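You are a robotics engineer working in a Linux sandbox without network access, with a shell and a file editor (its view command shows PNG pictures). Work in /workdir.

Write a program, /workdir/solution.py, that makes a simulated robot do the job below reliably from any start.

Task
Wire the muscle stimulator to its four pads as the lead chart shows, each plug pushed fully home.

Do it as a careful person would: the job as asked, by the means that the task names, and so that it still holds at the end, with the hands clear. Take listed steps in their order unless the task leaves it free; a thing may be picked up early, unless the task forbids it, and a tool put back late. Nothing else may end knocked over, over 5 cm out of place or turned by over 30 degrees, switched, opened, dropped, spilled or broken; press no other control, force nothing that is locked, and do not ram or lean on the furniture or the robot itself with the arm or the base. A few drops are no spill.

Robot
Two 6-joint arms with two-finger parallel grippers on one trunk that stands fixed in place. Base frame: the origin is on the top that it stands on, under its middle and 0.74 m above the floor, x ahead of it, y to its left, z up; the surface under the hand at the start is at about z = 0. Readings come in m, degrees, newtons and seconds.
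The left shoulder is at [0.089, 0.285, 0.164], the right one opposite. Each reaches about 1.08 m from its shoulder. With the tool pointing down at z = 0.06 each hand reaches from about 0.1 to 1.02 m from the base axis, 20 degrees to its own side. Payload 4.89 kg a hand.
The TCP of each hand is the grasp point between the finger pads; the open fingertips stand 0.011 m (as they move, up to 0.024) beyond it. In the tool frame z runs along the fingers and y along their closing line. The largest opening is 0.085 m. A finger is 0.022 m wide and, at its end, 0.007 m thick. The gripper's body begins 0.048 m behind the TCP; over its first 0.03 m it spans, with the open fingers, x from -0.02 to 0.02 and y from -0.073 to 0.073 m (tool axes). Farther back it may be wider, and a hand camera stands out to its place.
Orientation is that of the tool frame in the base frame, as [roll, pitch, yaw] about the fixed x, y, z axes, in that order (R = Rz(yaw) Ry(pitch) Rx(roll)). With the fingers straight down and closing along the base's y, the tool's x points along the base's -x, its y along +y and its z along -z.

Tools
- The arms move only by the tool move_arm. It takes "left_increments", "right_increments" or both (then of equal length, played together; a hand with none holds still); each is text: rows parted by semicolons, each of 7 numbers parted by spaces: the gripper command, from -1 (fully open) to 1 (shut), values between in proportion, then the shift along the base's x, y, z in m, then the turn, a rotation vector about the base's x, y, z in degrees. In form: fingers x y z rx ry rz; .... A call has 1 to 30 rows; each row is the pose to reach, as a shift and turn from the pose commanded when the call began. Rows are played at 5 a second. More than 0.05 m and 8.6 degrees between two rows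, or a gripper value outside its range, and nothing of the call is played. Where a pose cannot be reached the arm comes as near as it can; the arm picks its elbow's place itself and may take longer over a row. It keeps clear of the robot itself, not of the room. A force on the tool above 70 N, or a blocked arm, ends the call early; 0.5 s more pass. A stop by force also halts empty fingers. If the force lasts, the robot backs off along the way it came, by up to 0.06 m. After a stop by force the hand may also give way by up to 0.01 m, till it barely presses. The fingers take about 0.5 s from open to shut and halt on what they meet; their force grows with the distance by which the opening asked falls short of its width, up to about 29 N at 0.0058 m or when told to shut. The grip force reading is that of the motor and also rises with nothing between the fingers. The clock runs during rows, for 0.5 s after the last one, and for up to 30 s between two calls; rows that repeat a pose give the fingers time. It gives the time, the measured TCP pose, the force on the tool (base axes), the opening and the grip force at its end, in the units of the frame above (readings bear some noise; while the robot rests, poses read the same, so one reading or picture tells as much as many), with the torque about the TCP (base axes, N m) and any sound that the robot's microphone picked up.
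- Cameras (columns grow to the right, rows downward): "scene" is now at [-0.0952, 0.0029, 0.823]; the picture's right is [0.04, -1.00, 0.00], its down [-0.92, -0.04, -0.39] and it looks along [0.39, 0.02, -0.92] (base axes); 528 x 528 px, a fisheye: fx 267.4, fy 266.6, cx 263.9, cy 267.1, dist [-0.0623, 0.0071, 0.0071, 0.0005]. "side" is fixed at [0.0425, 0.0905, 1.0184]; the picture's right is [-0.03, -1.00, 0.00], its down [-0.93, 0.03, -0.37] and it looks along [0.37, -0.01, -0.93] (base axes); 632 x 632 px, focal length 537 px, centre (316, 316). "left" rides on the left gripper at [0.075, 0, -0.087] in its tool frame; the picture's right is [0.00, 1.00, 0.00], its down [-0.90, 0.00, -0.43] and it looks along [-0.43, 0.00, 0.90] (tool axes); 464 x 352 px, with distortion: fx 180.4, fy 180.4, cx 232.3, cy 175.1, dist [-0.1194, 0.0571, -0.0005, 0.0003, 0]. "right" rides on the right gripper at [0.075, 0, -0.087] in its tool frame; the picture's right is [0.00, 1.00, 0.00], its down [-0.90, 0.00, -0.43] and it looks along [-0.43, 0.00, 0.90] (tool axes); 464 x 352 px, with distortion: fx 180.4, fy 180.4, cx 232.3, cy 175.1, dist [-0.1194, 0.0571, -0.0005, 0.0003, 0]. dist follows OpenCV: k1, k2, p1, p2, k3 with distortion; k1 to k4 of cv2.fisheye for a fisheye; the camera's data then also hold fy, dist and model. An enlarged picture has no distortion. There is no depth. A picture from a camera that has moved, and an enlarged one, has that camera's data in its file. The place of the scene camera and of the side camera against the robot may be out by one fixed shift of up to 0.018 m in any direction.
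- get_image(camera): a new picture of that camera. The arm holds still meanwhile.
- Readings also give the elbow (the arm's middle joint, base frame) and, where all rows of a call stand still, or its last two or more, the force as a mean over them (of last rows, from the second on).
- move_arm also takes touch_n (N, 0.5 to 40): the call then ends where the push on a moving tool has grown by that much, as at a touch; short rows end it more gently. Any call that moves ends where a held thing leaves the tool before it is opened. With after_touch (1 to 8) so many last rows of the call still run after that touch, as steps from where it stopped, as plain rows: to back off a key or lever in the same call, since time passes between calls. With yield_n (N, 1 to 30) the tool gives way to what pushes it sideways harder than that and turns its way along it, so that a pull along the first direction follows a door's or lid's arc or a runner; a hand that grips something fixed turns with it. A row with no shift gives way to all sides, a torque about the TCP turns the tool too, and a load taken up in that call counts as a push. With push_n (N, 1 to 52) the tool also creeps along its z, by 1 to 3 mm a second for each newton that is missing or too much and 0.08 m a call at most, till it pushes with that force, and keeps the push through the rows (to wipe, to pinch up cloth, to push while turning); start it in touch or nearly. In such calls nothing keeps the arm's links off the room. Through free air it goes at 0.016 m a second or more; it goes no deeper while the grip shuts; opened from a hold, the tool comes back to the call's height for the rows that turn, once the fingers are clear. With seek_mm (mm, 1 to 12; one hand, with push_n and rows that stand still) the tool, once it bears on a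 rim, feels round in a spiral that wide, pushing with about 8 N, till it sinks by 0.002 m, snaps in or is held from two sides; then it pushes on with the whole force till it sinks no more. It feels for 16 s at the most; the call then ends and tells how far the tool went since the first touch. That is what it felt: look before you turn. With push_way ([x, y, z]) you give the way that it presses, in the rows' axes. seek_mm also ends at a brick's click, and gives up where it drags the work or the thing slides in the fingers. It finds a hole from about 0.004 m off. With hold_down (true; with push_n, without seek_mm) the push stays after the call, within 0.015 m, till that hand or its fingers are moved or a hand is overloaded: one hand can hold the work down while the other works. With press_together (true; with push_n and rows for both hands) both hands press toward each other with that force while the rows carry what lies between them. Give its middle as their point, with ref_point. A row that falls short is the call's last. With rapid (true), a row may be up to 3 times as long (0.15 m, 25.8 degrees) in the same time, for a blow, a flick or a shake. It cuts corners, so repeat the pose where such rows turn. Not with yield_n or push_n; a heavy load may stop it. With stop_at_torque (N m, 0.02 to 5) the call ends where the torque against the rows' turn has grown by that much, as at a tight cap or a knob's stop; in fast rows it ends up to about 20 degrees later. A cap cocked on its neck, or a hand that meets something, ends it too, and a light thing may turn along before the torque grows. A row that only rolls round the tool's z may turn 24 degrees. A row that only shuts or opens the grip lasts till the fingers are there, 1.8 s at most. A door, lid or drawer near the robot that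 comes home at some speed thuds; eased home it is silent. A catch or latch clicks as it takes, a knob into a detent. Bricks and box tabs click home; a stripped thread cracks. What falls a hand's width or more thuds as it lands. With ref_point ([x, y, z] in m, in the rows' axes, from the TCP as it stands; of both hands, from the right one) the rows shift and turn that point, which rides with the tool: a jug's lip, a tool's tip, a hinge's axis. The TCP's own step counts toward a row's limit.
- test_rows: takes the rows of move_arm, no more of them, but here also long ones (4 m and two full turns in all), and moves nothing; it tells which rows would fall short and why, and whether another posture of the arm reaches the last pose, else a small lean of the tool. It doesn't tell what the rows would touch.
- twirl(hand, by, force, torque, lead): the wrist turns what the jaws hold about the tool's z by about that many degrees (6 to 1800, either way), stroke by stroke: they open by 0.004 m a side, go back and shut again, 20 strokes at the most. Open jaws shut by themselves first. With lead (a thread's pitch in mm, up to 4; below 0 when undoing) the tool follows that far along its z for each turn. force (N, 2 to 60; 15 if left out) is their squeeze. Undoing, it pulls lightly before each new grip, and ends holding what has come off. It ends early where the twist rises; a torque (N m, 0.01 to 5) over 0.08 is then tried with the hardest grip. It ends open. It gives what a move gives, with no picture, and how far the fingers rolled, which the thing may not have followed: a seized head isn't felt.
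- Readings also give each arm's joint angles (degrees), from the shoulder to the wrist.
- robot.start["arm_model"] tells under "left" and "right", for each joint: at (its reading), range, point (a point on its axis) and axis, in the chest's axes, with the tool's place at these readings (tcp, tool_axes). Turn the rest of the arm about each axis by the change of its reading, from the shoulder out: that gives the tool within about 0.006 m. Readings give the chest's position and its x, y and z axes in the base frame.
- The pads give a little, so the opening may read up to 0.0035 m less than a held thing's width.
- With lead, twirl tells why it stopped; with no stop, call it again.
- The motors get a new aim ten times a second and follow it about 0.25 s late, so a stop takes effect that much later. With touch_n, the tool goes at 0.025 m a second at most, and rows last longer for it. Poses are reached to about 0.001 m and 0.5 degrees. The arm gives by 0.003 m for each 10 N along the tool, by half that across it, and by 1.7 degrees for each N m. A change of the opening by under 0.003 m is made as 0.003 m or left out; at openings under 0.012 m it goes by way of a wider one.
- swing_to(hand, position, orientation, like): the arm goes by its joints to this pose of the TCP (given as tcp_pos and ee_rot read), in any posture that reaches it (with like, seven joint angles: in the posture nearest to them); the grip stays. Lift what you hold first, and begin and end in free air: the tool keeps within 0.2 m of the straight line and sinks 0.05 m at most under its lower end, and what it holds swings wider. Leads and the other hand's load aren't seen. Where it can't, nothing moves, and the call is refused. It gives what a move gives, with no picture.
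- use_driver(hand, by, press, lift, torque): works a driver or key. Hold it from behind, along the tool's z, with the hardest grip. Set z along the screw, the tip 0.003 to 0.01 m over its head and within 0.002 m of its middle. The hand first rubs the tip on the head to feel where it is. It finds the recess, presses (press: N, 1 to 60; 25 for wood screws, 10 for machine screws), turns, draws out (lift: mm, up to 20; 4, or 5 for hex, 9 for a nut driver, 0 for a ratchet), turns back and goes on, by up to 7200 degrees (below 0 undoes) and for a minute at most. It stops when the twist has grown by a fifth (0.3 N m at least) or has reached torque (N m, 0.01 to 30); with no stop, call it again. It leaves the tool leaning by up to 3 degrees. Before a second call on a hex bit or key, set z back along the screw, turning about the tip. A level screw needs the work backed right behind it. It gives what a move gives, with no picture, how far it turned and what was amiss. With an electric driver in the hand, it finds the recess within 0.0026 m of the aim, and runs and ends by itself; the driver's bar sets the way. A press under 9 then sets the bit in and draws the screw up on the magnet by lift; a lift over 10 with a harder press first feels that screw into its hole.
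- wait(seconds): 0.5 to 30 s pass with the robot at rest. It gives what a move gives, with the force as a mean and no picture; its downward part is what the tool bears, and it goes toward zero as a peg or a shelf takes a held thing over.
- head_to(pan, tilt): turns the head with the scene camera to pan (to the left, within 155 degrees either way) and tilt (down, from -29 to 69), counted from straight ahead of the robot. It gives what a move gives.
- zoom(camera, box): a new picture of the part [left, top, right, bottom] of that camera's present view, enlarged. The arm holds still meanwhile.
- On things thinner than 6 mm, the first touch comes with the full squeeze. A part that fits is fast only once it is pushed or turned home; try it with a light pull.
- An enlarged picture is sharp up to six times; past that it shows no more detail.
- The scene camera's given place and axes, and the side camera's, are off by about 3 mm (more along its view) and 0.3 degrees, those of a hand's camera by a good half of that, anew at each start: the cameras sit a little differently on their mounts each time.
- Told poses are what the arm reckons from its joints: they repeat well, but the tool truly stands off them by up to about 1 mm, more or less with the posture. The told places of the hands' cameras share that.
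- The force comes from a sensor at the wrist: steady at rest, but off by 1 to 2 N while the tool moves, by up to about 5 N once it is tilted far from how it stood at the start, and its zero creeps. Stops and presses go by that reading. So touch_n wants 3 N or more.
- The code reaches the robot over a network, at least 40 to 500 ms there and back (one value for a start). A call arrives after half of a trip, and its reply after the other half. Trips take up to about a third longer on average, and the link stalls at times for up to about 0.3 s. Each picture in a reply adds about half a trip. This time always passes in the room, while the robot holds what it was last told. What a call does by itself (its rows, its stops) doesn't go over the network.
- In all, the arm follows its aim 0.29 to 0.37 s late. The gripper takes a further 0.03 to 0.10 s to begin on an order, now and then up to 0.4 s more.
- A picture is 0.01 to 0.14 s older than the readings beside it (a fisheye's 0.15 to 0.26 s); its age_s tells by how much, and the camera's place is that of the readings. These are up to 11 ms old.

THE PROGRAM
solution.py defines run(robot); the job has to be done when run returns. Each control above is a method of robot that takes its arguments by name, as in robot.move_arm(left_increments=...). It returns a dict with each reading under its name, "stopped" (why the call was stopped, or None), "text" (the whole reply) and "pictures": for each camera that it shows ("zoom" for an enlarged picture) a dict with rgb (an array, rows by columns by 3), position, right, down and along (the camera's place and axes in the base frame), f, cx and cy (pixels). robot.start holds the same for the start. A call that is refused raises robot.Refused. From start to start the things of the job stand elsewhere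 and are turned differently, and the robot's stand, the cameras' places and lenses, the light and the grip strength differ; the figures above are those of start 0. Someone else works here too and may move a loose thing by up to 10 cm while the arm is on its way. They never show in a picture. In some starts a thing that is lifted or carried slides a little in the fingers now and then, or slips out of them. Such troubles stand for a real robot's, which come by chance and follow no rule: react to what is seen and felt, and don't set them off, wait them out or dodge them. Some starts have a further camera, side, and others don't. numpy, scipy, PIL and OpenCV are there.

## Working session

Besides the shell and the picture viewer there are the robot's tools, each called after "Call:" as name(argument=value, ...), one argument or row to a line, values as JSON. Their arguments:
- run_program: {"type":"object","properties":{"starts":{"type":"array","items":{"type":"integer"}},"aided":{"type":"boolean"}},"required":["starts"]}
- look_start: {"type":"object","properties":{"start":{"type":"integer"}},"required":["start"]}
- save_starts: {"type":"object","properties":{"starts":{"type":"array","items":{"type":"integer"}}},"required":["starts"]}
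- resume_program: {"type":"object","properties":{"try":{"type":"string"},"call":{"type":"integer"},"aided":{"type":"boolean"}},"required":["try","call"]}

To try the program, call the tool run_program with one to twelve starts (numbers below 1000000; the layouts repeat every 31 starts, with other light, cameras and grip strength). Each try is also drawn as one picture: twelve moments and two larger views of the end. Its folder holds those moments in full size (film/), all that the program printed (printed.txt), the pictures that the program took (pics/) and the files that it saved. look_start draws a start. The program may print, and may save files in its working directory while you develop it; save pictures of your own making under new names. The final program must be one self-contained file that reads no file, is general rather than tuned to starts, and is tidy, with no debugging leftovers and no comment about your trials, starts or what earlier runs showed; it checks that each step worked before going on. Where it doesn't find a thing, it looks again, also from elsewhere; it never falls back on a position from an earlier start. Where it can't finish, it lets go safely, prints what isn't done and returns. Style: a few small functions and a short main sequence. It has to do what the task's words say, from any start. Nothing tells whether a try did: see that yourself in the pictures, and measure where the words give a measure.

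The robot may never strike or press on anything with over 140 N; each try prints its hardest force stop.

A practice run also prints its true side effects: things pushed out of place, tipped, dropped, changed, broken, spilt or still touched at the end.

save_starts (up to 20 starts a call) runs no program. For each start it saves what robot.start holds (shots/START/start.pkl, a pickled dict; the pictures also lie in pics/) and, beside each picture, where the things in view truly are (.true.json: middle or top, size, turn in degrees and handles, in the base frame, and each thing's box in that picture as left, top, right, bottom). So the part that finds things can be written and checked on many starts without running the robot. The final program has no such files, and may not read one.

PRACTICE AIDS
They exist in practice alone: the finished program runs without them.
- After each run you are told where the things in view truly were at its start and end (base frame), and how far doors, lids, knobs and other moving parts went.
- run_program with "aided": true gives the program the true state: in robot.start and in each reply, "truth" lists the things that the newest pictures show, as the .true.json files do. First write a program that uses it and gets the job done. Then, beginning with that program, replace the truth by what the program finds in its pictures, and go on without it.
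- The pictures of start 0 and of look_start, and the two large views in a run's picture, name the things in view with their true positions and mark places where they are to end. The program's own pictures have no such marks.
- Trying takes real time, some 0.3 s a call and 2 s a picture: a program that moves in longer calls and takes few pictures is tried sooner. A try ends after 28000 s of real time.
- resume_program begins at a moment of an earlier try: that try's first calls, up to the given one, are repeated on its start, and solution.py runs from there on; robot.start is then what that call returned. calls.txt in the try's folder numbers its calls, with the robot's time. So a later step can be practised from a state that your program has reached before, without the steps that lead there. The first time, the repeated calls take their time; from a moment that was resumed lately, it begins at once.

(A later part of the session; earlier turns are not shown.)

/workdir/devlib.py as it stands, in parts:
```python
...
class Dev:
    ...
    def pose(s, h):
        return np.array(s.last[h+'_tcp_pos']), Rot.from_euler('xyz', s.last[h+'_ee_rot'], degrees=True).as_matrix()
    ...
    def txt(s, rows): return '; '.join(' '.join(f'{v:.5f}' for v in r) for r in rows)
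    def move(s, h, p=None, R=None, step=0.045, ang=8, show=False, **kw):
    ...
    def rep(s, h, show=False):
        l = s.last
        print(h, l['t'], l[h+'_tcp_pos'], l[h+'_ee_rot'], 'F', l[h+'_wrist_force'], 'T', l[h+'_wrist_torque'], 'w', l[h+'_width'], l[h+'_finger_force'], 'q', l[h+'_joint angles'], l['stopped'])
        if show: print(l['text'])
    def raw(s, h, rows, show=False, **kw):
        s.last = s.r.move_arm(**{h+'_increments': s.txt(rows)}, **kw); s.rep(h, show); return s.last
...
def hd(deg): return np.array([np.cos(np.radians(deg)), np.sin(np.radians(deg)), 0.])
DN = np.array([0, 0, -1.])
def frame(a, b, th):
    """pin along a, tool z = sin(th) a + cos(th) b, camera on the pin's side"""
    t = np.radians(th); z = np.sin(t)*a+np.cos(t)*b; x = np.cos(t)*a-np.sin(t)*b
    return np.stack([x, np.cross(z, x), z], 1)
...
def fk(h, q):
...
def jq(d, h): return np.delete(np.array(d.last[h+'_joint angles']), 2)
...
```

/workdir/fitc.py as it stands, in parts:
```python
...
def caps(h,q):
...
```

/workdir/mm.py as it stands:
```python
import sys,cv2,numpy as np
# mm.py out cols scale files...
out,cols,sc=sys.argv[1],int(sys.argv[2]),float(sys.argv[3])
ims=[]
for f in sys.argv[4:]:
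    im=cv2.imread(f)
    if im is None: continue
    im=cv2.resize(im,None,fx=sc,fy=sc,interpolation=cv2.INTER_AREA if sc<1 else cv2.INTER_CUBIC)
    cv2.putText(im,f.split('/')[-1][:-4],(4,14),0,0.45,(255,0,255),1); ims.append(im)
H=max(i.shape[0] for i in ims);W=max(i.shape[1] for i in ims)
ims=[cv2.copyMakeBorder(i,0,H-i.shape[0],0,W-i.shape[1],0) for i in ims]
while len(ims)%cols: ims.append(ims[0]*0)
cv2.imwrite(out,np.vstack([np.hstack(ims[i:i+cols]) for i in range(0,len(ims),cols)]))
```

```bash
cd /workdir; cut -c1-125 runs/008_start0/printed.txt; python3 mm.py v/m.png 3 0.8 runs/008_start0/c[1-6].png
```

```text
right 33.6 [0.1508, 0.1143, 0.054] [179.9, 45.0, -120.2] F [0.7, -0.2, 0.0] T [-0.01, 0.02, 0.06] w 0.0296 0.1 q [68.9, 28.6,
right 35.0 [0.1333, 0.0831, 0.0821] [-180.0, 44.0, -120.1] F [0.2, 0.3, -0.6] T [0.0, -0.07, -0.01] w 0.0296 0.0 q [69.8, 20.
right 36.7 [0.1328, 0.084, 0.2396] [-179.8, 44.9, -119.9] F [0.7, 0.3, -0.7] T [0.01, -0.03, 0.02] w 0.0296 0.0 q [70.0, -6.3
right 39.7 [0.3001, -0.1198, 0.2198] [179.7, 0.2, 179.9] F [0.0, 0.5, -0.2] T [-0.09, 0.01, 0.02] w 0.0296 0.0 q [30.8, -16.1
   PLUG [0.188, -0.184, 0.006] -14.0 90 in tool [ 0.1127 -0.0655  0.2131] [ 0.2402 -0.9707 -0.0059]
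right 43.2 [0.1887, -0.1789, 0.0855] [180.0, 0.1, -104.2] F [0.0, 0.6, 0.3] T [-0.08, 0.01, 0.02] w 0.0296 0.0 q [32.4, -26.4
right 44.5 [0.1898, -0.18, 0.0247] [180.0, -0.5, -103.8] F [-0.2, 0.1, 0.6] T [-0.01, -0.03, 0.01] w 0.0296 0.1 q [32.6, -13.
   PLUG [0.188, -0.184, 0.006] -14.0 90 in tool [0.0042 0.0008 0.0187] [1.     0.0035 0.0087]
right 46.6 [0.1899, -0.18, 0.0247] [-179.9, -0.3, -103.8] F [-0.2, 0.4, 0.2] T [-0.06, -0.04, 0.01] w 0.0122 28.9 q [32.5, -1
   PLUG [0.189, -0.185, 0.006] -14.0 90 in tool [ 0.005  -0.0003  0.0187] [1.     0.0035 0.0052]
right 48.8 [0.1898, -0.1801, 0.0446] [180.0, 0.2, -104.3] F [0.0, 0.5, -0.5] T [-0.07, 0.0, 0.01] w 0.0122 28.5 q [32.1, -18.
   PLUG [0.189, -0.185, 0.026] -13.0 90 in tool [ 0.005  -0.0004  0.0186] [ 0.9997 -0.0227 -0.0035]
right 51.4 [0.1899, -0.1794, 0.1743] [180.0, 0.0, -103.8] F [-0.1, 0.4, -0.6] T [-0.05, -0.02, -0.01] w 0.0118 29.3 q [32.3, 
   PLUG [0.189, -0.184, 0.156] -13.0 90 in tool [ 0.0047 -0.0002  0.0183] [ 0.9999 -0.014  -0.    ]
right 56.4 [0.2621, 0.202, 0.1562] [180.0, 0.0, 8.1] F [-0.2, -0.2, -0.4] T [0.02, -0.05, 0.0] w 0.0122 29.2 q [60.2, 24.8, 0
   PLUG [0.267, 0.203, 0.138] 98.0 90 in tool [ 0.005  -0.0003  0.0182] [1.     0.0017 0.    ]
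right 59.0 [0.2621, 0.202, 0.0558] [-179.8, 0.0, 8.0] F [-0.1, 0.6, 0.3] T [-0.07, -0.02, 0.02] w 0.0122 28.7 q [60.1, 31.4, 
   PLUG [0.267, 0.203, 0.037] 98.0 90 in tool [ 0.005  -0.0002  0.0188] [ 1.  0. -0.]
right 61.2 [0.2777, 0.2035, 0.0565] [-179.8, 0.0, 8.0] F [0.0, 0.6, 0.3] T [-0.09, 0.0, 0.01] w 0.0118 28.8 q [59.0, 32.1, 0.
   PLUG [0.283, 0.205, 0.038] 98.0 90 in tool [ 0.0055 -0.0007  0.0185] [ 1.  0. -0.]
right 63.5 [0.2797, 0.2037, 0.0561] [-179.8, 0.0, 8.0] F [0.0, 0.9, 0.1] T [-0.15, 0.0, 0.02] w 0.0118 29.2 q [58.9, 32.2, 0.
0.0020083707576751568
right 64.6 [0.2819, 0.205, 0.0562] [-179.8, 0.0, 8.0] F [-0.5, 0.3, -0.3] T [-0.06, -0.04, 0.03] w 0.0118 28.8 q [58.8, 32.4,
0.0043678855401546755
right 65.8 [0.2827, 0.2049, 0.0558] [-179.9, 0.3, 8.0] F [-3.5, -0.2, -1.0] T [-0.05, 0.09, 0.02] w 0.0118 28.9 q [58.6, 32.5
0.005146182685051949
right 67.0 [0.2835, 0.2048, 0.0551] [-179.9, 0.5, 8.1] F [-4.2, 1.3, -3.6] T [-0.09, 0.21, 0.08] w 0.0118 29.3 q [58.5, 32.6,
0.005924479829949169
right 68.1 [0.286, 0.2052, 0.0549] [-179.8, 0.4, 8.2] F [-5.1, 0.8, -2.3] T [-0.11, 0.18, 0.05] w 0.0118 28.7 q [58.3, 32.7, 
0.008455819242187121
right 69.3 [0.2887, 0.2055, 0.0547] [-179.8, 0.3, 8.2] F [-2.8, 1.1, -2.8] T [-0.08, 0.12, 0.05] w 0.0118 28.5 q [58.2, 32.9,
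0.011171294958077414
right 70.4 [0.2894, 0.2058, 0.055] [-179.9, 0.5, 8.2] F [-5.1, 0.9, -4.1] T [-0.08, 0.22, 0.05] w 0.0118 28.4 q [58.1, 32.9, 
0.011906234536484515
right 71.6 [0.2901, 0.2059, 0.0549] [-179.9, 0.7, 8.2] F [-8.3, 0.8, -3.1] T [-0.1, 0.28, 0.07] w 0.0118 28.8 q [58.0, 33.0, 
0.012613339494699652
right 72.7 [0.291, 0.2057, 0.055] [-179.9, 0.7, 8.2] F [-11.6, -0.4, -0.3] T [-0.14, 0.26, 0.03] w 0.0118 28.7 q [57.9, 33.1,
0.01347674613637501
right 73.9 [0.2945, 0.2067, 0.0547] [-179.9, 0.6, 8.1] F [-8.1, -0.9, -2.1] T [-0.06, 0.17, 0.01] w 0.0118 28.6 q [57.7, 33.3
0.017081857477930576
right 75.0 [0.296, 0.2068, 0.0548] [-179.9, 0.6, 8.2] F [-8.3, 1.2, -3.7] T [-0.06, 0.23, 0.05] w 0.0118 28.6 q [57.6, 33.3, 
0.01858117689113894
right 76.2 [0.2969, 0.2072, 0.0549] [-179.8, 0.8, 8.2] F [-12.8, 1.4, -3.1] T [-0.07, 0.26, 0.03] w 0.0118 28.9 q [57.5, 33.4
0.01952808739339039
right 77.4 [0.2988, 0.2078, 0.0548] [-179.8, 0.7, 8.2] F [-12.9, 1.4, -1.2] T [-0.04, 0.26, 0.01] w 0.0118 28.8 q [57.4, 33.5
0.021493100584575427
right 78.5 [0.3025, 0.2078, 0.055] [-179.8, 0.6, 8.1] F [-7.2, 2.5, -6.1] T [-0.06, 0.22, 0.02] w 0.0118 28.8 q [57.2, 33.7, 
0.02515709243891922
   PLUG [0.308, 0.209, 0.036] 99.0 89 in tool [ 0.0058 -0.0003  0.0189] [ 0.9999 -0.0157  0.007 ]
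right 80.9 [0.3025, 0.2079, 0.055] [-179.8, 0.6, 8.0] F [0.1, 0.4, 0.2] T [-0.07, 0.02, 0.01] w 0.0255 0.0 q [57.2, 33.7, 0.0
   PLUG [0.308, 0.209, 0.036] 98.0 90 in tool [ 0.0058 -0.0003  0.0189] [ 0.9999 -0.     -0.0105]
right 83.0 [0.3057, 0.2076, 0.1565] [-179.9, 0.1, 8.0] F [-0.1, 0.6, -0.3] T [-0.08, -0.01, 0.0] w 0.0255 0.1 q [57.1, 27.3, 
   PLUG [0.308, 0.209, 0.036] 98.0 90 in tool [ 0.0027 -0.0009  0.1205] [ 1.     -0.     -0.0017]
   T {'name': 'red lead', 'centre': [0.248, 0.139, 0.03], 'top_z': 0.086}
   T {'name': 'red plug', 'centre': [0.161, 0.132, 0.04], 'yaw': -19.0, 'tilt': 0}
   T {'name': 'red plug', 'centre': [0.308, 0.209, 0.036], 'yaw': 98.0, 'tilt': 90}
   T {'name': 'muscle stimulator', 'centre': [0.377, 0.195, 0.037], 'yaw': -83.0, 'tilt': 0}
   T {'name': 'red lead', 'centre': [0.248, 0.139, 0.03], 'top_z': 0.086}
   T {'name': 'red plug', 'centre': [0.161, 0.132, 0.04], 'yaw': -19.0, 'tilt': 0}
   T {'name': 'red plug', 'centre': [0.308, 0.209, 0.036], 'yaw': 98.0, 'tilt': 90}
   T {'name': 'muscle stimulator', 'centre': [0.377, 0.195, 0.037], 'yaw': -83.0, 'tilt': 0}
```

```bash
cd /workdir; grep -n ' 61.2 \| 62\.\| 63.5' runs/008_start0/calls.txt; cat > t1.py <<'E'
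def run(robot):
    d = Dev(robot); h = 'right'; n = hd(8)
    def state():
        r = robot.get_image(camera='right'); T = r['truth']
        t = [t for t in T if t['name'] == 'red plug' and t['tilt'] > 60]
        s = [t for t in T if t['name'] == 'muscle stimulator'][0]; nn = hd(s['yaw']+90)
        print('   STIM', s['centre'], s['yaw'], [(round((np.array(x['centre'])-s['centre'])@nn+0.081, 4), x['tilt'], x['yaw']) for x in t])
        return np.array(s['centre']), nn
    p, R = d.pose(h); tipT = np.array([0.031, 0, 0.0187])
    for off in (0.066, -0.066):
        c, n = state(); c[2] = 0.036
        hole = c-0.055*n+off*np.cross([0, 0, 1], n); R2 = frame(n, DN, 0)
        d.move(h, d.pose(h)[0]-0.01*n); d.move(h, hole-0.01*n-R2@tipT, R2); d.move(h, hole-0.002*n-R2@tipT, R2); d.move(h, hole-0.002*n-R2@tipT, R2)
        p0 = d.pose(h)[0]
        for F in (5, 7, 8, 9, 10, 11, 12, 13, 14):
            r = d.raw(h, [[1, 0, 0, 0, 0, 0, 0]]*6, push_n=F, push_way=list(n), show=False)
            print('  F', F, 'travel', round((d.pose(h)[0]-p0)@n-0.002, 4), r.get('right_mean force'), [l for l in r['text'].split('\n') if ':' not in l or 'push' in l or 'sound' in l])
            state()
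            if (d.pose(h)[0]-p0)@n > 0.024: break
        for k in range(8):
            r = d.raw(h, [[1, *(-0.003*n), 0, 0, 0]]); print('  pull', round((d.pose(h)[0]-p0)@n-0.002, 4))
        state()
E
cat devlib.py t1.py > solution.py
```

```text
51:51 61.2 s move_arm
53:53 62.1 s zoom
54:54 63.5 s move_arm
```

Call:
resume_program(
  try="008_start0",
  call=51,
  aided=true,
)

```text
start 0: the program ran to its end; ended at 140 s after 64 calls; force stops 0; side effects: stim red lead b is still touched; picture: runs/009_start0/film.png
truly, at the start (base frame, m): red lead middle [0.336, -0.224, 0.004]; red plug middle [0.204, -0.156, 0.006], turned -102.0 degrees; red plug middle [0.191, -0.2, 0.006], turned -96.0 degrees; blue lead middle [0.369, -0.201, 0.003]; blue plug middle [0.235, -0.242, 0.006], turned -51.0 degrees; blue plug middle [0.243, -0.296, 0.006], turned -70.0 degrees; yellow lead middle [0.317, 0.358, 0.002]; yellow plug middle [0.168, 0.355, 0.006], turned -79.0 degrees; yellow plug middle [0.177, 0.309, 0.006], turned -79.0 degrees; green lead middle [0.437, 0.442, 0.003]; green plug middle [0.29, 0.415, 0.006], turned -70.0 degrees; green plug middle [0.307, 0.37, 0.006], turned -73.0 degrees; lead chart middle [0.585, -0.091, 0.089], turned -85.0 degrees; muscle stimulator middle [0.37, 0.195, 0.037], turned -82.0 degrees; leaflet middle [0.881, -0.23, 0.133], turned 90.0 degrees
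truly, at the end (base frame, m): red lead middle [0.25, 0.118, 0.027]; red plug middle [0.161, 0.132, 0.04], turned -19.0 degrees; red plug middle [0.291, 0.117, 0.036], turned 98.0 degrees; blue lead middle [0.368, -0.201, 0.002]; blue plug middle [0.233, -0.24, 0.006], turned -46.0 degrees; blue plug middle [0.244, -0.296, 0.006], turned -67.0 degrees; yellow lead middle [0.317, 0.358, 0.002]; yellow plug middle [0.168, 0.355, 0.006], turned -79.0 degrees; yellow plug middle [0.177, 0.309, 0.006], turned -79.0 degrees; green lead middle [0.437, 0.442, 0.003]; green plug middle [0.29, 0.415, 0.006], turned -70.0 degrees; green plug middle [0.307, 0.37, 0.006], turned -73.0 degrees; pad board middle [0.195, 0.085, 0.014], turned -93.0 degrees; muscle stimulator middle [0.37, 0.195, 0.037], turned -82.0 degrees; lead chart middle [0.585, -0.091, 0.089], turned -85.0 degrees
9.2 q [52.5, 24.6, 0.0, 105.7, 129.9, 89.6, -135.9] None
  F 11 travel 0.0089 [-9.82, -3.92, 3.37] []
   STIM [0.37, 0.195, 0.037] -82.0 [(np.float64(0.009), 89, 99.0)]
right 124.5 [0.3034, 0.1183, 0.0546] [-180.0, 0.6, 8.4] F [-13.2, -4.2, 4.0] T [-0.07, 0.11, -0.05] w 0.0118 28.6 q [52.4, 24.6, 0.0, 105.5, 129.7, 89.5, -136.1] None
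  F 12 travel 0.0098 [-11.3, -4.03, 3.62] []
   STIM [0.37, 0.195, 0.037] -82.0 [(np.float64(0.009), 89, 99.0)]
right 127.2 [0.3035, 0.1183, 0.0546] [-180.0, 0.7, 8.4] F [-13.3, -4.3, 4.2] T [-0.08, 0.14, -0.06] w 0.0118 28.2 q [52.4, 24.6, 0.0, 105.5, 129.7, 89.5, -136.1] None
  F 13 travel 0.0099 [-12.74, -4.11, 3.94] []
   STIM [0.37, 0.195, 0.037] -82.0 [(np.float64(0.009), 89, 99.0)]
right 129.9 [0.3035, 0.1183, 0.0546] [-180.0, 0.7, 8.4] F [-13.2, -4.4, 4.0] T [-0.06, 0.15, -0.06] w 0.0118 28.7 q [52.3, 24.6, 0.0, 105.5, 129.7, 89.5, -136.1] None
  F 14 travel 0.0099 [-12.89, -4.22, 4.04] []
   STIM [0.37, 0.195, 0.037] -82.0 [(np.float64(0.009), 89, 99.0)]
right 131.6 [0.3035, 0.1183, 0.0545] [-179.9, 0.4, 8.4] F [-7.5, -3.8, 2.9] T [-0.06, 0.1, -0.07] w 0.0118 29.6 q [52.4, 24.6, 0.0, 105.6, 130.0, 89.7, -135.9] None
  pull 0.0099
right 132.8 [0.3032, 0.1183, 0.0543] [180.0, 0.0, 8.3] F [0.3, -0.6, 0.6] T [-0.03, 0.0, -0.02] w 0.0118 29.0 q [52.6, 24.6, 0.0, 105.8, 130.4, 89.9, -135.7] None
  pull 0.0096
right 133.9 [0.3006, 0.118, 0.0544] [-180.0, 0.0, 8.2] F [2.9, -0.6, -0.2] T [-0.04, 0.02, -0.02] w 0.0118 28.7 q [52.8, 24.4, 0.0, 106.1, 130.6, 90.0, -135.4] None
  pull 0.007
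right 135.1 [0.2962, 0.1174, 0.0544] [-180.0, 0.1, 8.2] F [-0.3, -1.5, 0.1] T [-0.06, 0.02, -0.04] w 0.0118 29.0 q [53.0, 24.2, 0.0, 106.4, 130.5, 90.0, -135.1] None
  pull 0.0026
right 136.3 [0.2938, 0.1176, 0.0546] [-179.9, 0.1, 8.3] F [0.5, -0.1, 0.3] T [0.03, 0.1, 0.01] w 0.0118 28.4 q [53.2, 24.1, 0.0, 106.6, 130.7, 89.9, -135.0] None
  pull 0.0002
right 137.4 [0.2905, 0.1172, 0.0543] [-179.9, 0.1, 8.3] F [0.4, 0.2, 0.2] T [-0.01, 0.07, 0.01] w 0.0118 28.6 q [53.5, 23.9, 0.0, 106.9, 130.8, 89.9, -134.8] None
  pull -0.0031
right 138.6 [0.2873, 0.1174, 0.0544] [-180.0, 0.1, 8.3] F [0.3, 0.3, 0.3] T [-0.03, 0.05, 0.01] w 0.0118 28.6 q [53.8, 23.8, 0.0, 107.1, 130.9, 89.9, -134.5] None
  pull -0.0063
right 139.8 [0.2853, 0.1163, 0.054] [-179.9, 0.1, 8.3] F [0.8, 0.2, -0.1] T [-0.02, 0.12, 0.0] w 0.0118 28.3 q [53.8, 23.6, 0.0, 107.4, 131.0, 89.9, -134.4] None
  pull -0.0084
   STIM [0.37, 0.195, 0.037] -82.0 [(np.float64(-0.0081), 90, 98.0)]
```

```bash
cd /workdir; sed -E 's/^right ([0-9.]+) .* F (\[[^]]*\]) T .* q \[[^]]*\]/  \1 \2/' runs/009_start0/printed.txt | cut -c1-220
```

```text
   STIM [0.37, 0.195, 0.037] -82.0 [(np.float64(-0.0038), 90, 98.0)]
  62.9 [0.6, 0.2, -0.2] None
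  64.1 [0.3, 0.3, 0.0] None
  65.3 [0.4, 0.5, -0.2] None
  66.5 [0.4, 0.4, -0.2] None
  68.7 [-3.9, 1.5, 0.2] None
  F 5 travel 0.0042 [-1.94, 1.04, -0.04] []
   STIM [0.37, 0.195, 0.037] -82.0 [(np.float64(0.0035), 90, 99.0)]
  71.4 [-1.2, 1.6, 0.2] None
  F 7 travel 0.007 [-3.95, 0.78, 0.84] []
   STIM [0.37, 0.195, 0.037] -82.0 [(np.float64(0.0065), 90, 98.0)]
  74.1 [-7.5, -0.3, 1.4] None
  F 8 travel 0.009 [-5.96, 0.24, 1.02] []
   STIM [0.37, 0.195, 0.037] -82.0 [(np.float64(0.0084), 89, 99.0)]
  76.8 [-7.9, -0.3, 1.7] None
  F 9 travel 0.0096 [-8.16, -0.16, 1.47] []
   STIM [0.37, 0.195, 0.037] -82.0 [(np.float64(0.0094), 89, 99.0)]
  79.4 [-11.0, -0.7, 1.8] None
  F 10 travel 0.0099 [-9.75, -0.49, 1.8] []
   STIM [0.37, 0.195, 0.037] -82.0 [(np.float64(0.0094), 89, 99.0)]
  82.1 [-10.7, -1.0, 2.0] None
  F 11 travel 0.01 [-10.99, -0.66, 2.02] []
   STIM [0.37, 0.195, 0.037] -82.0 [(np.float64(0.0094), 89, 99.0)]
  84.8 [-11.2, -0.4, 2.0] None
  F 12 travel 0.0103 [-11.02, -0.59, 2.0] []
   STIM [0.37, 0.195, 0.037] -82.0 [(np.float64(0.0094), 89, 99.0)]
  87.5 [-13.7, -0.9, 2.3] None
  F 13 travel 0.0107 [-12.63, -0.88, 2.19] []
   STIM [0.37, 0.195, 0.037] -82.0 [(np.float64(0.0104), 89, 99.0)]
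  90.2 [-6.7, 0.2, 1.0] None
  F 14 travel 0.0136 [-12.17, -0.48, 1.95] []
   STIM [0.37, 0.195, 0.037] -82.0 [(np.float64(0.0135), 90, 99.0)]
  91.9 [-0.3, 0.7, -0.2] None
  pull 0.0135
  93.0 [7.3, 4.9, -1.9] None
  pull 0.013
  94.2 [2.0, -1.4, -2.4] None
  pull 0.0074
  95.4 [3.3, -0.6, -0.6] None
  pull 0.0049
  96.5 [0.8, 0.3, -0.2] None
  pull 0.0006
  97.7 [0.6, 0.5, 0.1] None
  pull -0.0024
  98.9 [0.4, 0.2, 0.0] None
  pull -0.0045
  100.0 [0.3, 0.7, 0.2] None
  pull -0.0081
   STIM [0.37, 0.195, 0.037] -82.0 [(np.float64(-0.0087), 90, 98.0)]
   STIM [0.37, 0.195, 0.037] -82.0 [(np.float64(-0.0087), 90, 98.0)]
  102.3 [0.8, 0.5, 0.1] None
  103.8 [0.2, 0.9, 0.3] None
  105.0 [-0.1, 0.0, 0.0] None
  106.2 [-0.2, 0.1, -0.3] None
  108.3 [-3.7, -3.3, 1.1] None
  F 5 travel 0.0032 [-1.48, -1.08, 0.58] []
   STIM [0.37, 0.195, 0.037] -82.0 [(np.float64(0.0029), 90, 99.0)]
  111.0 [-5.3, -4.2, 1.8] None
  F 7 travel 0.0045 [-4.55, -3.8, 1.62] []
   STIM [0.37, 0.195, 0.037] -82.0 [(np.float64(0.0041), 90, 99.0)]
  113.7 [-5.5, -3.9, 2.5] None
  F 8 travel 0.0076 [-4.35, -3.72, 1.97] []
   STIM [0.37, 0.195, 0.037] -82.0 [(np.float64(0.007), 90, 99.0)]
  116.4 [-6.7, -3.7, 2.5] None
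  F 9 travel 0.0085 [-6.89, -3.84, 2.66] []
   STIM [0.37, 0.195, 0.037] -82.0 [(np.float64(0.008), 90, 99.0)]
  119.1 [-9.6, -4.0, 3.3] None
  F 10 travel 0.0087 [-9.22, -3.9, 3.32] []
   STIM [0.37, 0.195, 0.037] -82.0 [(np.float64(0.009), 89, 99.0)]
  121.8 [-10.1, -4.1, 3.3] None
  F 11 travel 0.0089 [-9.82, -3.92, 3.37] []
   STIM [0.37, 0.195, 0.037] -82.0 [(np.float64(0.009), 89, 99.0)]
  124.5 [-13.2, -4.2, 4.0] None
  F 12 travel 0.0098 [-11.3, -4.03, 3.62] []
   STIM [0.37, 0.195, 0.037] -82.0 [(np.float64(0.009), 89, 99.0)]
  127.2 [-13.3, -4.3, 4.2] None
  F 13 travel 0.0099 [-12.74, -4.11, 3.94] []
   STIM [0.37, 0.195, 0.037] -82.0 [(np.float64(0.009), 89, 99.0)]
  129.9 [-13.2, -4.4, 4.0] None
  F 14 travel 0.0099 [-12.89, -4.22, 4.04] []
   STIM [0.37, 0.195, 0.037] -82.0 [(np.float64(0.009), 89, 99.0)]
  131.6 [-7.5, -3.8, 2.9] None
  pull 0.0099
  132.8 [0.3, -0.6, 0.6] None
  pull 0.0096
  133.9 [2.9, -0.6, -0.2] None
  pull 0.007
  135.1 [-0.3, -1.5, 0.1] None
  pull 0.0026
  136.3 [0.5, -0.1, 0.3] None
  pull 0.0002
  137.4 [0.4, 0.2, 0.2] None
  pull -0.0031
  138.6 [0.3, 0.3, 0.3] None
  pull -0.0063
  139.8 [0.8, 0.2, -0.1] None
  pull -0.0084
   STIM [0.37, 0.195, 0.037] -82.0 [(np.float64(-0.0081), 90, 98.0)]
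```

```bash
cd /workdir; grep ' 100.0 \| 129.9' runs/009_start0/calls.txt; cat > t1.py <<'E'
def run(robot):
    d = Dev(robot); h = 'right'; n = hd(8)
    def state():
        r = robot.get_image(camera='right'); T = r['truth']
        t = [t for t in T if t['name'] == 'red plug' and t['tilt'] > 60]
        s = [t for t in T if t['name'] == 'muscle stimulator'][0]; nn = hd(s['yaw']+90)
        print('   STIM', s['centre'], s['yaw'], [(float(round((np.array(x['centre'])-s['centre'])@nn+0.081, 4)), x['tilt'], x['yaw']) for x in t])
        return np.array(s['centre']), nn
    p, R = d.pose(h); tipT = np.array([0.031, 0.0003, 0.0187])
    for off, dz in ((-0.066, 0), (0.022, 0), (0.066, -0.0025)):
        c, n = state(); c[2] = 0.036
        hole = c-0.055*n+off*np.cross([0, 0, 1], n); R2 = frame(n, DN, 0)
        d.move(h, d.pose(h)[0]-0.01*n); d.move(h, hole-0.01*n-R2@tipT, R2); d.move(h, hole-0.002*n-R2@tipT, R2); d.move(h, hole-0.002*n-R2@tipT, R2)
        p0 = d.pose(h)[0]
        r = d.raw(h, [[1, 0, 0, 0, 0, 0, 0]]*15, push_n=8, push_way=list(n), yield_n=1)
        if dz: d.raw(h, [[1, 0, 0, dz, 0, 0, 0]])
        for F in (10, 11, 12, 13, 14, 15, 16, 17, 18, 20, 22, 24):
            r = d.raw(h, [[1, 0, 0, 0, 0, 0, 0]]*6, push_n=F, push_way=list(n), show=False)
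            print('  F', F, 'travel', round((d.pose(h)[0]-p0)@n-0.002, 4), r.get('right_mean force'), [l for l in r['text'].split('\n') if ':' not in l or 'push' in l or 'sound' in l])
            if (d.pose(h)[0]-p0)@n > 0.019: break
        state()
        for k in range(3):
            r = d.raw(h, [[1, *(-0.008*n), 0, 0, 0]])
E
cat devlib.py t1.py > solution.py
```

```text
82 100.0 s move_arm
105 129.9 s move_arm
```

Call:
resume_program(
  try="009_start0",
  call=82,
  aided=true,
)

```text
start 0: the program ran to its end; ended at 200 s after 58 calls; force stops 0; side effects: stim red lead b is still touched; picture: runs/010_start0/film.png
truly, at the start (base frame, m): red lead middle [0.336, -0.224, 0.004]; red plug middle [0.204, -0.156, 0.006], turned -102.0 degrees; red plug middle [0.191, -0.2, 0.006], turned -96.0 degrees; blue lead middle [0.369, -0.201, 0.003]; blue plug middle [0.235, -0.242, 0.006], turned -51.0 degrees; blue plug middle [0.243, -0.296, 0.006], turned -70.0 degrees; yellow lead middle [0.317, 0.358, 0.002]; yellow plug middle [0.168, 0.355, 0.006], turned -79.0 degrees; yellow plug middle [0.177, 0.309, 0.006], turned -79.0 degrees; green lead middle [0.437, 0.442, 0.003]; green plug middle [0.29, 0.415, 0.006], turned -70.0 degrees; green plug middle [0.307, 0.37, 0.006], turned -73.0 degrees; lead chart middle [0.585, -0.091, 0.089], turned -85.0 degrees; muscle stimulator middle [0.37, 0.195, 0.037], turned -82.0 degrees; leaflet middle [0.881, -0.23, 0.133], turned 90.0 degrees
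truly, at the end (base frame, m): red lead middle [0.25, 0.165, 0.033]; red plug middle [0.161, 0.132, 0.04], turned -19.0 degrees; red plug middle [0.283, 0.248, 0.035], turned 93.0 degrees; blue lead middle [0.368, -0.201, 0.002]; blue plug middle [0.233, -0.24, 0.006], turned -46.0 degrees; blue plug middle [0.244, -0.296, 0.006], turned -67.0 degrees; yellow lead middle [0.317, 0.358, 0.002]; yellow plug middle [0.168, 0.355, 0.006], turned -79.0 degrees; yellow plug middle [0.177, 0.309, 0.006], turned -79.0 degrees; green lead middle [0.437, 0.442, 0.003]; green plug middle [0.29, 0.415, 0.006], turned -70.0 degrees; green plug middle [0.307, 0.37, 0.006], turned -73.0 degrees; muscle stimulator middle [0.371, 0.195, 0.037], turned -81.0 degrees; pad board middle [0.195, 0.085, 0.014], turned -93.0 degrees
8.5 q [60.0, 37.7, 0.0, 83.8, 121.4, 89.4, -128.4] None
right 178.6 [0.2881, 0.2491, 0.0534] [-179.7, 0.6, 8.5] F [-8.9, -2.2, 4.5] T [-0.03, 0.03, -0.01] w 0.0118 28.8 q [60.0, 37.7, 0.0, 83.8, 121.4, 89.4, -128.4] None
  F 10 travel 0.0094 [-8.66, -2.09, 4.45] []
right 180.8 [0.2887, 0.2492, 0.0535] [-179.7, 0.6, 8.5] F [-10.6, -2.2, 4.8] T [-0.06, 0.07, 0.0] w 0.0118 28.7 q [60.0, 37.7, 0.0, 83.7, 121.2, 89.3, -128.5] None
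  F 11 travel 0.01 [-10.54, -2.34, 4.77] []
right 183.0 [0.2889, 0.2495, 0.0535] [-179.9, 0.7, 8.3] F [-11.1, -5.2, 5.1] T [-0.1, 0.08, -0.08] w 0.0118 28.2 q [60.0, 37.8, 0.0, 83.5, 121.0, 89.4, -128.3] None
  F 12 travel 0.0102 [-11.1, -4.48, 5.17] []
right 185.1 [0.2891, 0.2494, 0.0535] [-179.7, 0.7, 8.4] F [-11.6, -3.2, 6.8] T [-0.1, 0.04, -0.03] w 0.0118 29.1 q [60.0, 37.8, 0.0, 83.6, 121.2, 89.3, -128.5] None
  F 13 travel 0.0104 [-11.7, -4.06, 6.38] []
right 187.3 [0.2895, 0.2494, 0.0534] [-179.8, 0.8, 8.5] F [-14.1, -3.1, 5.3] T [-0.05, 0.1, -0.01] w 0.0118 28.9 q [59.9, 37.8, 0.0, 83.5, 121.0, 89.2, -128.6] None
  F 14 travel 0.0108 [-13.33, -3.53, 5.65] []
right 189.4 [0.2895, 0.2494, 0.0534] [-179.8, 0.8, 8.5] F [-14.1, -2.9, 5.1] T [-0.08, 0.09, -0.01] w 0.0118 29.2 q [59.9, 37.8, 0.0, 83.5, 121.0, 89.2, -128.6] None
  F 15 travel 0.0108 [-13.97, -2.91, 5.11] []
right 191.6 [0.2907, 0.2498, 0.0532] [-179.7, 0.8, 8.4] F [-13.3, -2.9, 6.2] T [-0.06, 0.17, -0.03] w 0.0118 29.0 q [59.8, 37.9, 0.0, 83.3, 120.9, 89.2, -128.6] None
  F 16 travel 0.0121 [-14.74, -4.23, 6.53] []
right 193.8 [0.293, 0.2505, 0.0532] [-179.7, 1.0, 8.4] F [-13.3, -2.0, 4.5] T [-0.07, 0.24, -0.04] w 0.0118 28.7 q [59.6, 38.1, 0.0, 83.0, 120.7, 89.1, -128.8] None
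  F 17 travel 0.0144 [-13.58, -2.3, 4.42] []
right 195.9 [0.2969, 0.2514, 0.0532] [-179.7, 1.1, 8.4] F [-13.7, -1.9, 4.5] T [-0.06, 0.28, -0.07] w 0.0118 28.6 q [59.4, 38.4, 0.0, 82.5, 120.4, 89.0, -129.0] None
  F 18 travel 0.0184 [-14.11, -1.81, 4.38] []
   STIM [0.375, 0.195, 0.037] -83.0 [(0.0145, 92, 95.0)]
right 197.6 [0.2964, 0.2512, 0.0528] [-179.5, 0.1, 8.4] F [7.1, 3.4, 0.1] T [0.01, -0.01, 0.02] w 0.0118 28.4 q [59.6, 38.2, 0.0, 83.2, 121.7, 89.6, -128.7] None
right 198.8 [0.2902, 0.2491, 0.0526] [-179.7, -0.2, 8.3] F [10.5, 2.2, 0.9] T [-0.04, -0.06, 0.03] w 0.0118 29.2 q [60.1, 37.7, 0.0, 84.0, 122.1, 89.9, -128.3] None
right 200.0 [0.2784, 0.2473, 0.0525] [-179.8, 0.2, 8.2] F [0.1, -2.4, 2.1] T [-0.02, -0.02, -0.05] w 0.0118 28.9 q [60.8, 37.2, 0.0, 85.0, 122.2, 89.7, -127.5] None
```

```bash
cd /workdir; grep -v '^right' runs/010_start0/printed.txt | cut -c1-220
```

```text
   STIM [0.37, 0.195, 0.037] -82.0 [(-0.0087, 90, 98.0)]
  F 10 travel 0.0088 [-8.36, -0.59, 1.94] []
  F 11 travel 0.0091 [-10.44, -1.52, 2.65] []
  F 12 travel 0.0094 [-10.87, -2.57, 3.01] []
  F 13 travel 0.0097 [-12.43, -2.33, 3.17] []
  F 14 travel 0.0098 [-13.39, -1.56, 3.24] []
  F 15 travel 0.0127 [-10.9, -3.35, 2.85] []
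  F 16 travel 0.0158 [-11.91, -3.63, 2.27] []
  F 17 travel 0.0192 [-12.2, -6.33, 1.66] []
   STIM [0.373, 0.195, 0.037] -80.0 [(0.0136, 90, 98.0)]
   STIM [0.37, 0.194, 0.037] -82.0 [(-0.0009, 91, 96.0)]
  F 10 travel 0.0085 [-8.91, -0.81, 1.07] []
  F 11 travel 0.0086 [-10.53, -1.03, 1.34] []
  F 12 travel 0.0093 [-11.76, -1.07, 1.51] []
  F 13 travel 0.0094 [-12.36, -1.12, 1.53] []
  F 14 travel 0.0095 [-13.64, -1.33, 1.83] []
  F 15 travel 0.0136 [-10.94, -0.74, 1.16] []
  F 16 travel 0.0141 [-14.66, -1.46, 1.67] []
  F 17 travel 0.0146 [-16.29, -1.31, 1.91] []
  F 18 travel 0.0161 [-16.56, -1.36, 2.16] []
  F 20 travel 0.0189 [-16.9, 0.1, 2.25] []
   STIM [0.374, 0.195, 0.037] -83.0 [(0.0141, 91, 97.0)]
   STIM [0.373, 0.195, 0.037] -82.0 [(-0.0018, 91, 96.0)]
  F 10 travel 0.0094 [-8.66, -2.09, 4.45] []
  F 11 travel 0.01 [-10.54, -2.34, 4.77] []
  F 12 travel 0.0102 [-11.1, -4.48, 5.17] []
  F 13 travel 0.0104 [-11.7, -4.06, 6.38] []
  F 14 travel 0.0108 [-13.33, -3.53, 5.65] []
  F 15 travel 0.0108 [-13.97, -2.91, 5.11] []
  F 16 travel 0.0121 [-14.74, -4.23, 6.53] []
  F 17 travel 0.0144 [-13.58, -2.3, 4.42] []
  F 18 travel 0.0184 [-14.11, -1.81, 4.38] []
   STIM [0.375, 0.195, 0.037] -83.0 [(0.0145, 92, 95.0)]
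```

```bash
cd /workdir; cat >> devlib.py <<'E'
def qmove(d, goals):
    """joint-space move of one or both arms"""
    Q0 = {h: jq(d, h) for h in goals}
    n = 1
    for h, q1 in goals.items():
        P = [fk(h, Q0[h]+(np.array(q1)-Q0[h])*k/40) for k in range(41)]
        n = max(n, max(np.linalg.norm(a[0]-b[0]) for a, b in zip(P, P[1:]))*40/0.045, max(np.degrees(Rot.from_matrix(a[1]@b[1].T).magnitude()) for a, b in zip(P, P[1:]))*40/7.5)
    n = int(np.ceil(n))
    for i in range(0, n, 20):
        kw = {}
        for h, q1 in goals.items():
            p0, R0 = d.pose(h)
            P = [fk(h, Q0[h]+(np.array(q1)-Q0[h])*k/n) for k in range(i+1, min(n, i+20)+1)]
            kw[h+'_increments'] = d.txt([[d.g[h], *(a-p0), *Rot.from_matrix(b@R0.T).as_rotvec(degrees=True)] for a, b in P])
        d.last = d.r.move_arm(**kw)
    for h in goals: d.rep(h)
E
python3 - <<'E'
from fitc import *
for q in ([45,-25,60,35,90,0],[45,-35,75,40,90,0],[50,-40,85,45,90,0],[40,-45,90,45,90,0],[30,-45,90,45,90,0]):
    print(q,fk('left',q)[0]); C=caps('left',q)
    for k in ('ua','fa','w2','w3','cam'): print('   ',k,C[k][0].round(2),C[k][1].round(2))
E
```

```text
[45, -25, 60, 35, 90, 0] [0.0679 0.2226 0.6283]
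    ua [-0.04  0.32  0.16] [-0.16  0.44  0.53]
    fa [-0.07  0.54  0.56] [0.09 0.38 0.87]
    w2 [-0.01  0.3   0.87] [0.08 0.22 0.87]
    w3 [0.07 0.22 0.89] [0.07 0.22 0.77]
    cam [0.01 0.28 0.73] [0.01 0.28 0.73]
[45, -35, 75, 40, 90, 0] [0.0418 0.2487 0.5704]
    ua [-0.04  0.32  0.16] [-0.2   0.48  0.49]
    fa [-0.11  0.58  0.52] [0.06 0.41 0.81]
    w2 [-0.04  0.33  0.81] [0.05 0.24 0.81]
    w3 [0.04 0.25 0.83] [0.04 0.25 0.71]
    cam [-0.01  0.31  0.67] [-0.02  0.31  0.67]
[50, -40, 85, 45, 90, 0] [0.0242 0.2542 0.5248]
    ua [-0.05  0.33  0.16] [-0.21  0.53  0.47]
    fa [-0.12  0.62  0.5 ] [0.06 0.41 0.77]
    w2 [-0.05  0.34  0.77] [0.03 0.25 0.77]
    w3 [0.02 0.25 0.79] [0.02 0.25 0.67]
    cam [-0.03  0.32  0.62] [-0.03  0.32  0.62]
[40, -45, 90, 45, 90, 0] [0.0326 0.2681 0.4997]
    ua [-0.03  0.31  0.16] [-0.25  0.5   0.45]
    fa [-0.17  0.6   0.47] [0.04 0.43 0.74]
    w2 [-0.05  0.34  0.74] [0.04 0.26 0.74]
    w3 [0.03 0.27 0.76] [0.03 0.27 0.64]
    cam [-0.03  0.32  0.6 ] [-0.03  0.32  0.6 ]
[30, -45, 90, 45, 90, 0] [0.0594 0.2656 0.4997]
    ua [-0.01  0.3   0.16] [-0.25  0.44  0.45]
    fa [-0.2   0.56  0.47] [0.04 0.43 0.74]
    w2 [-0.04  0.32  0.74] [0.07 0.26 0.74]
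    w3 [0.06 0.27 0.76] [0.06 0.27 0.64]
    cam [-0.01  0.31  0.6 ] [-0.01  0.31  0.6 ]
```

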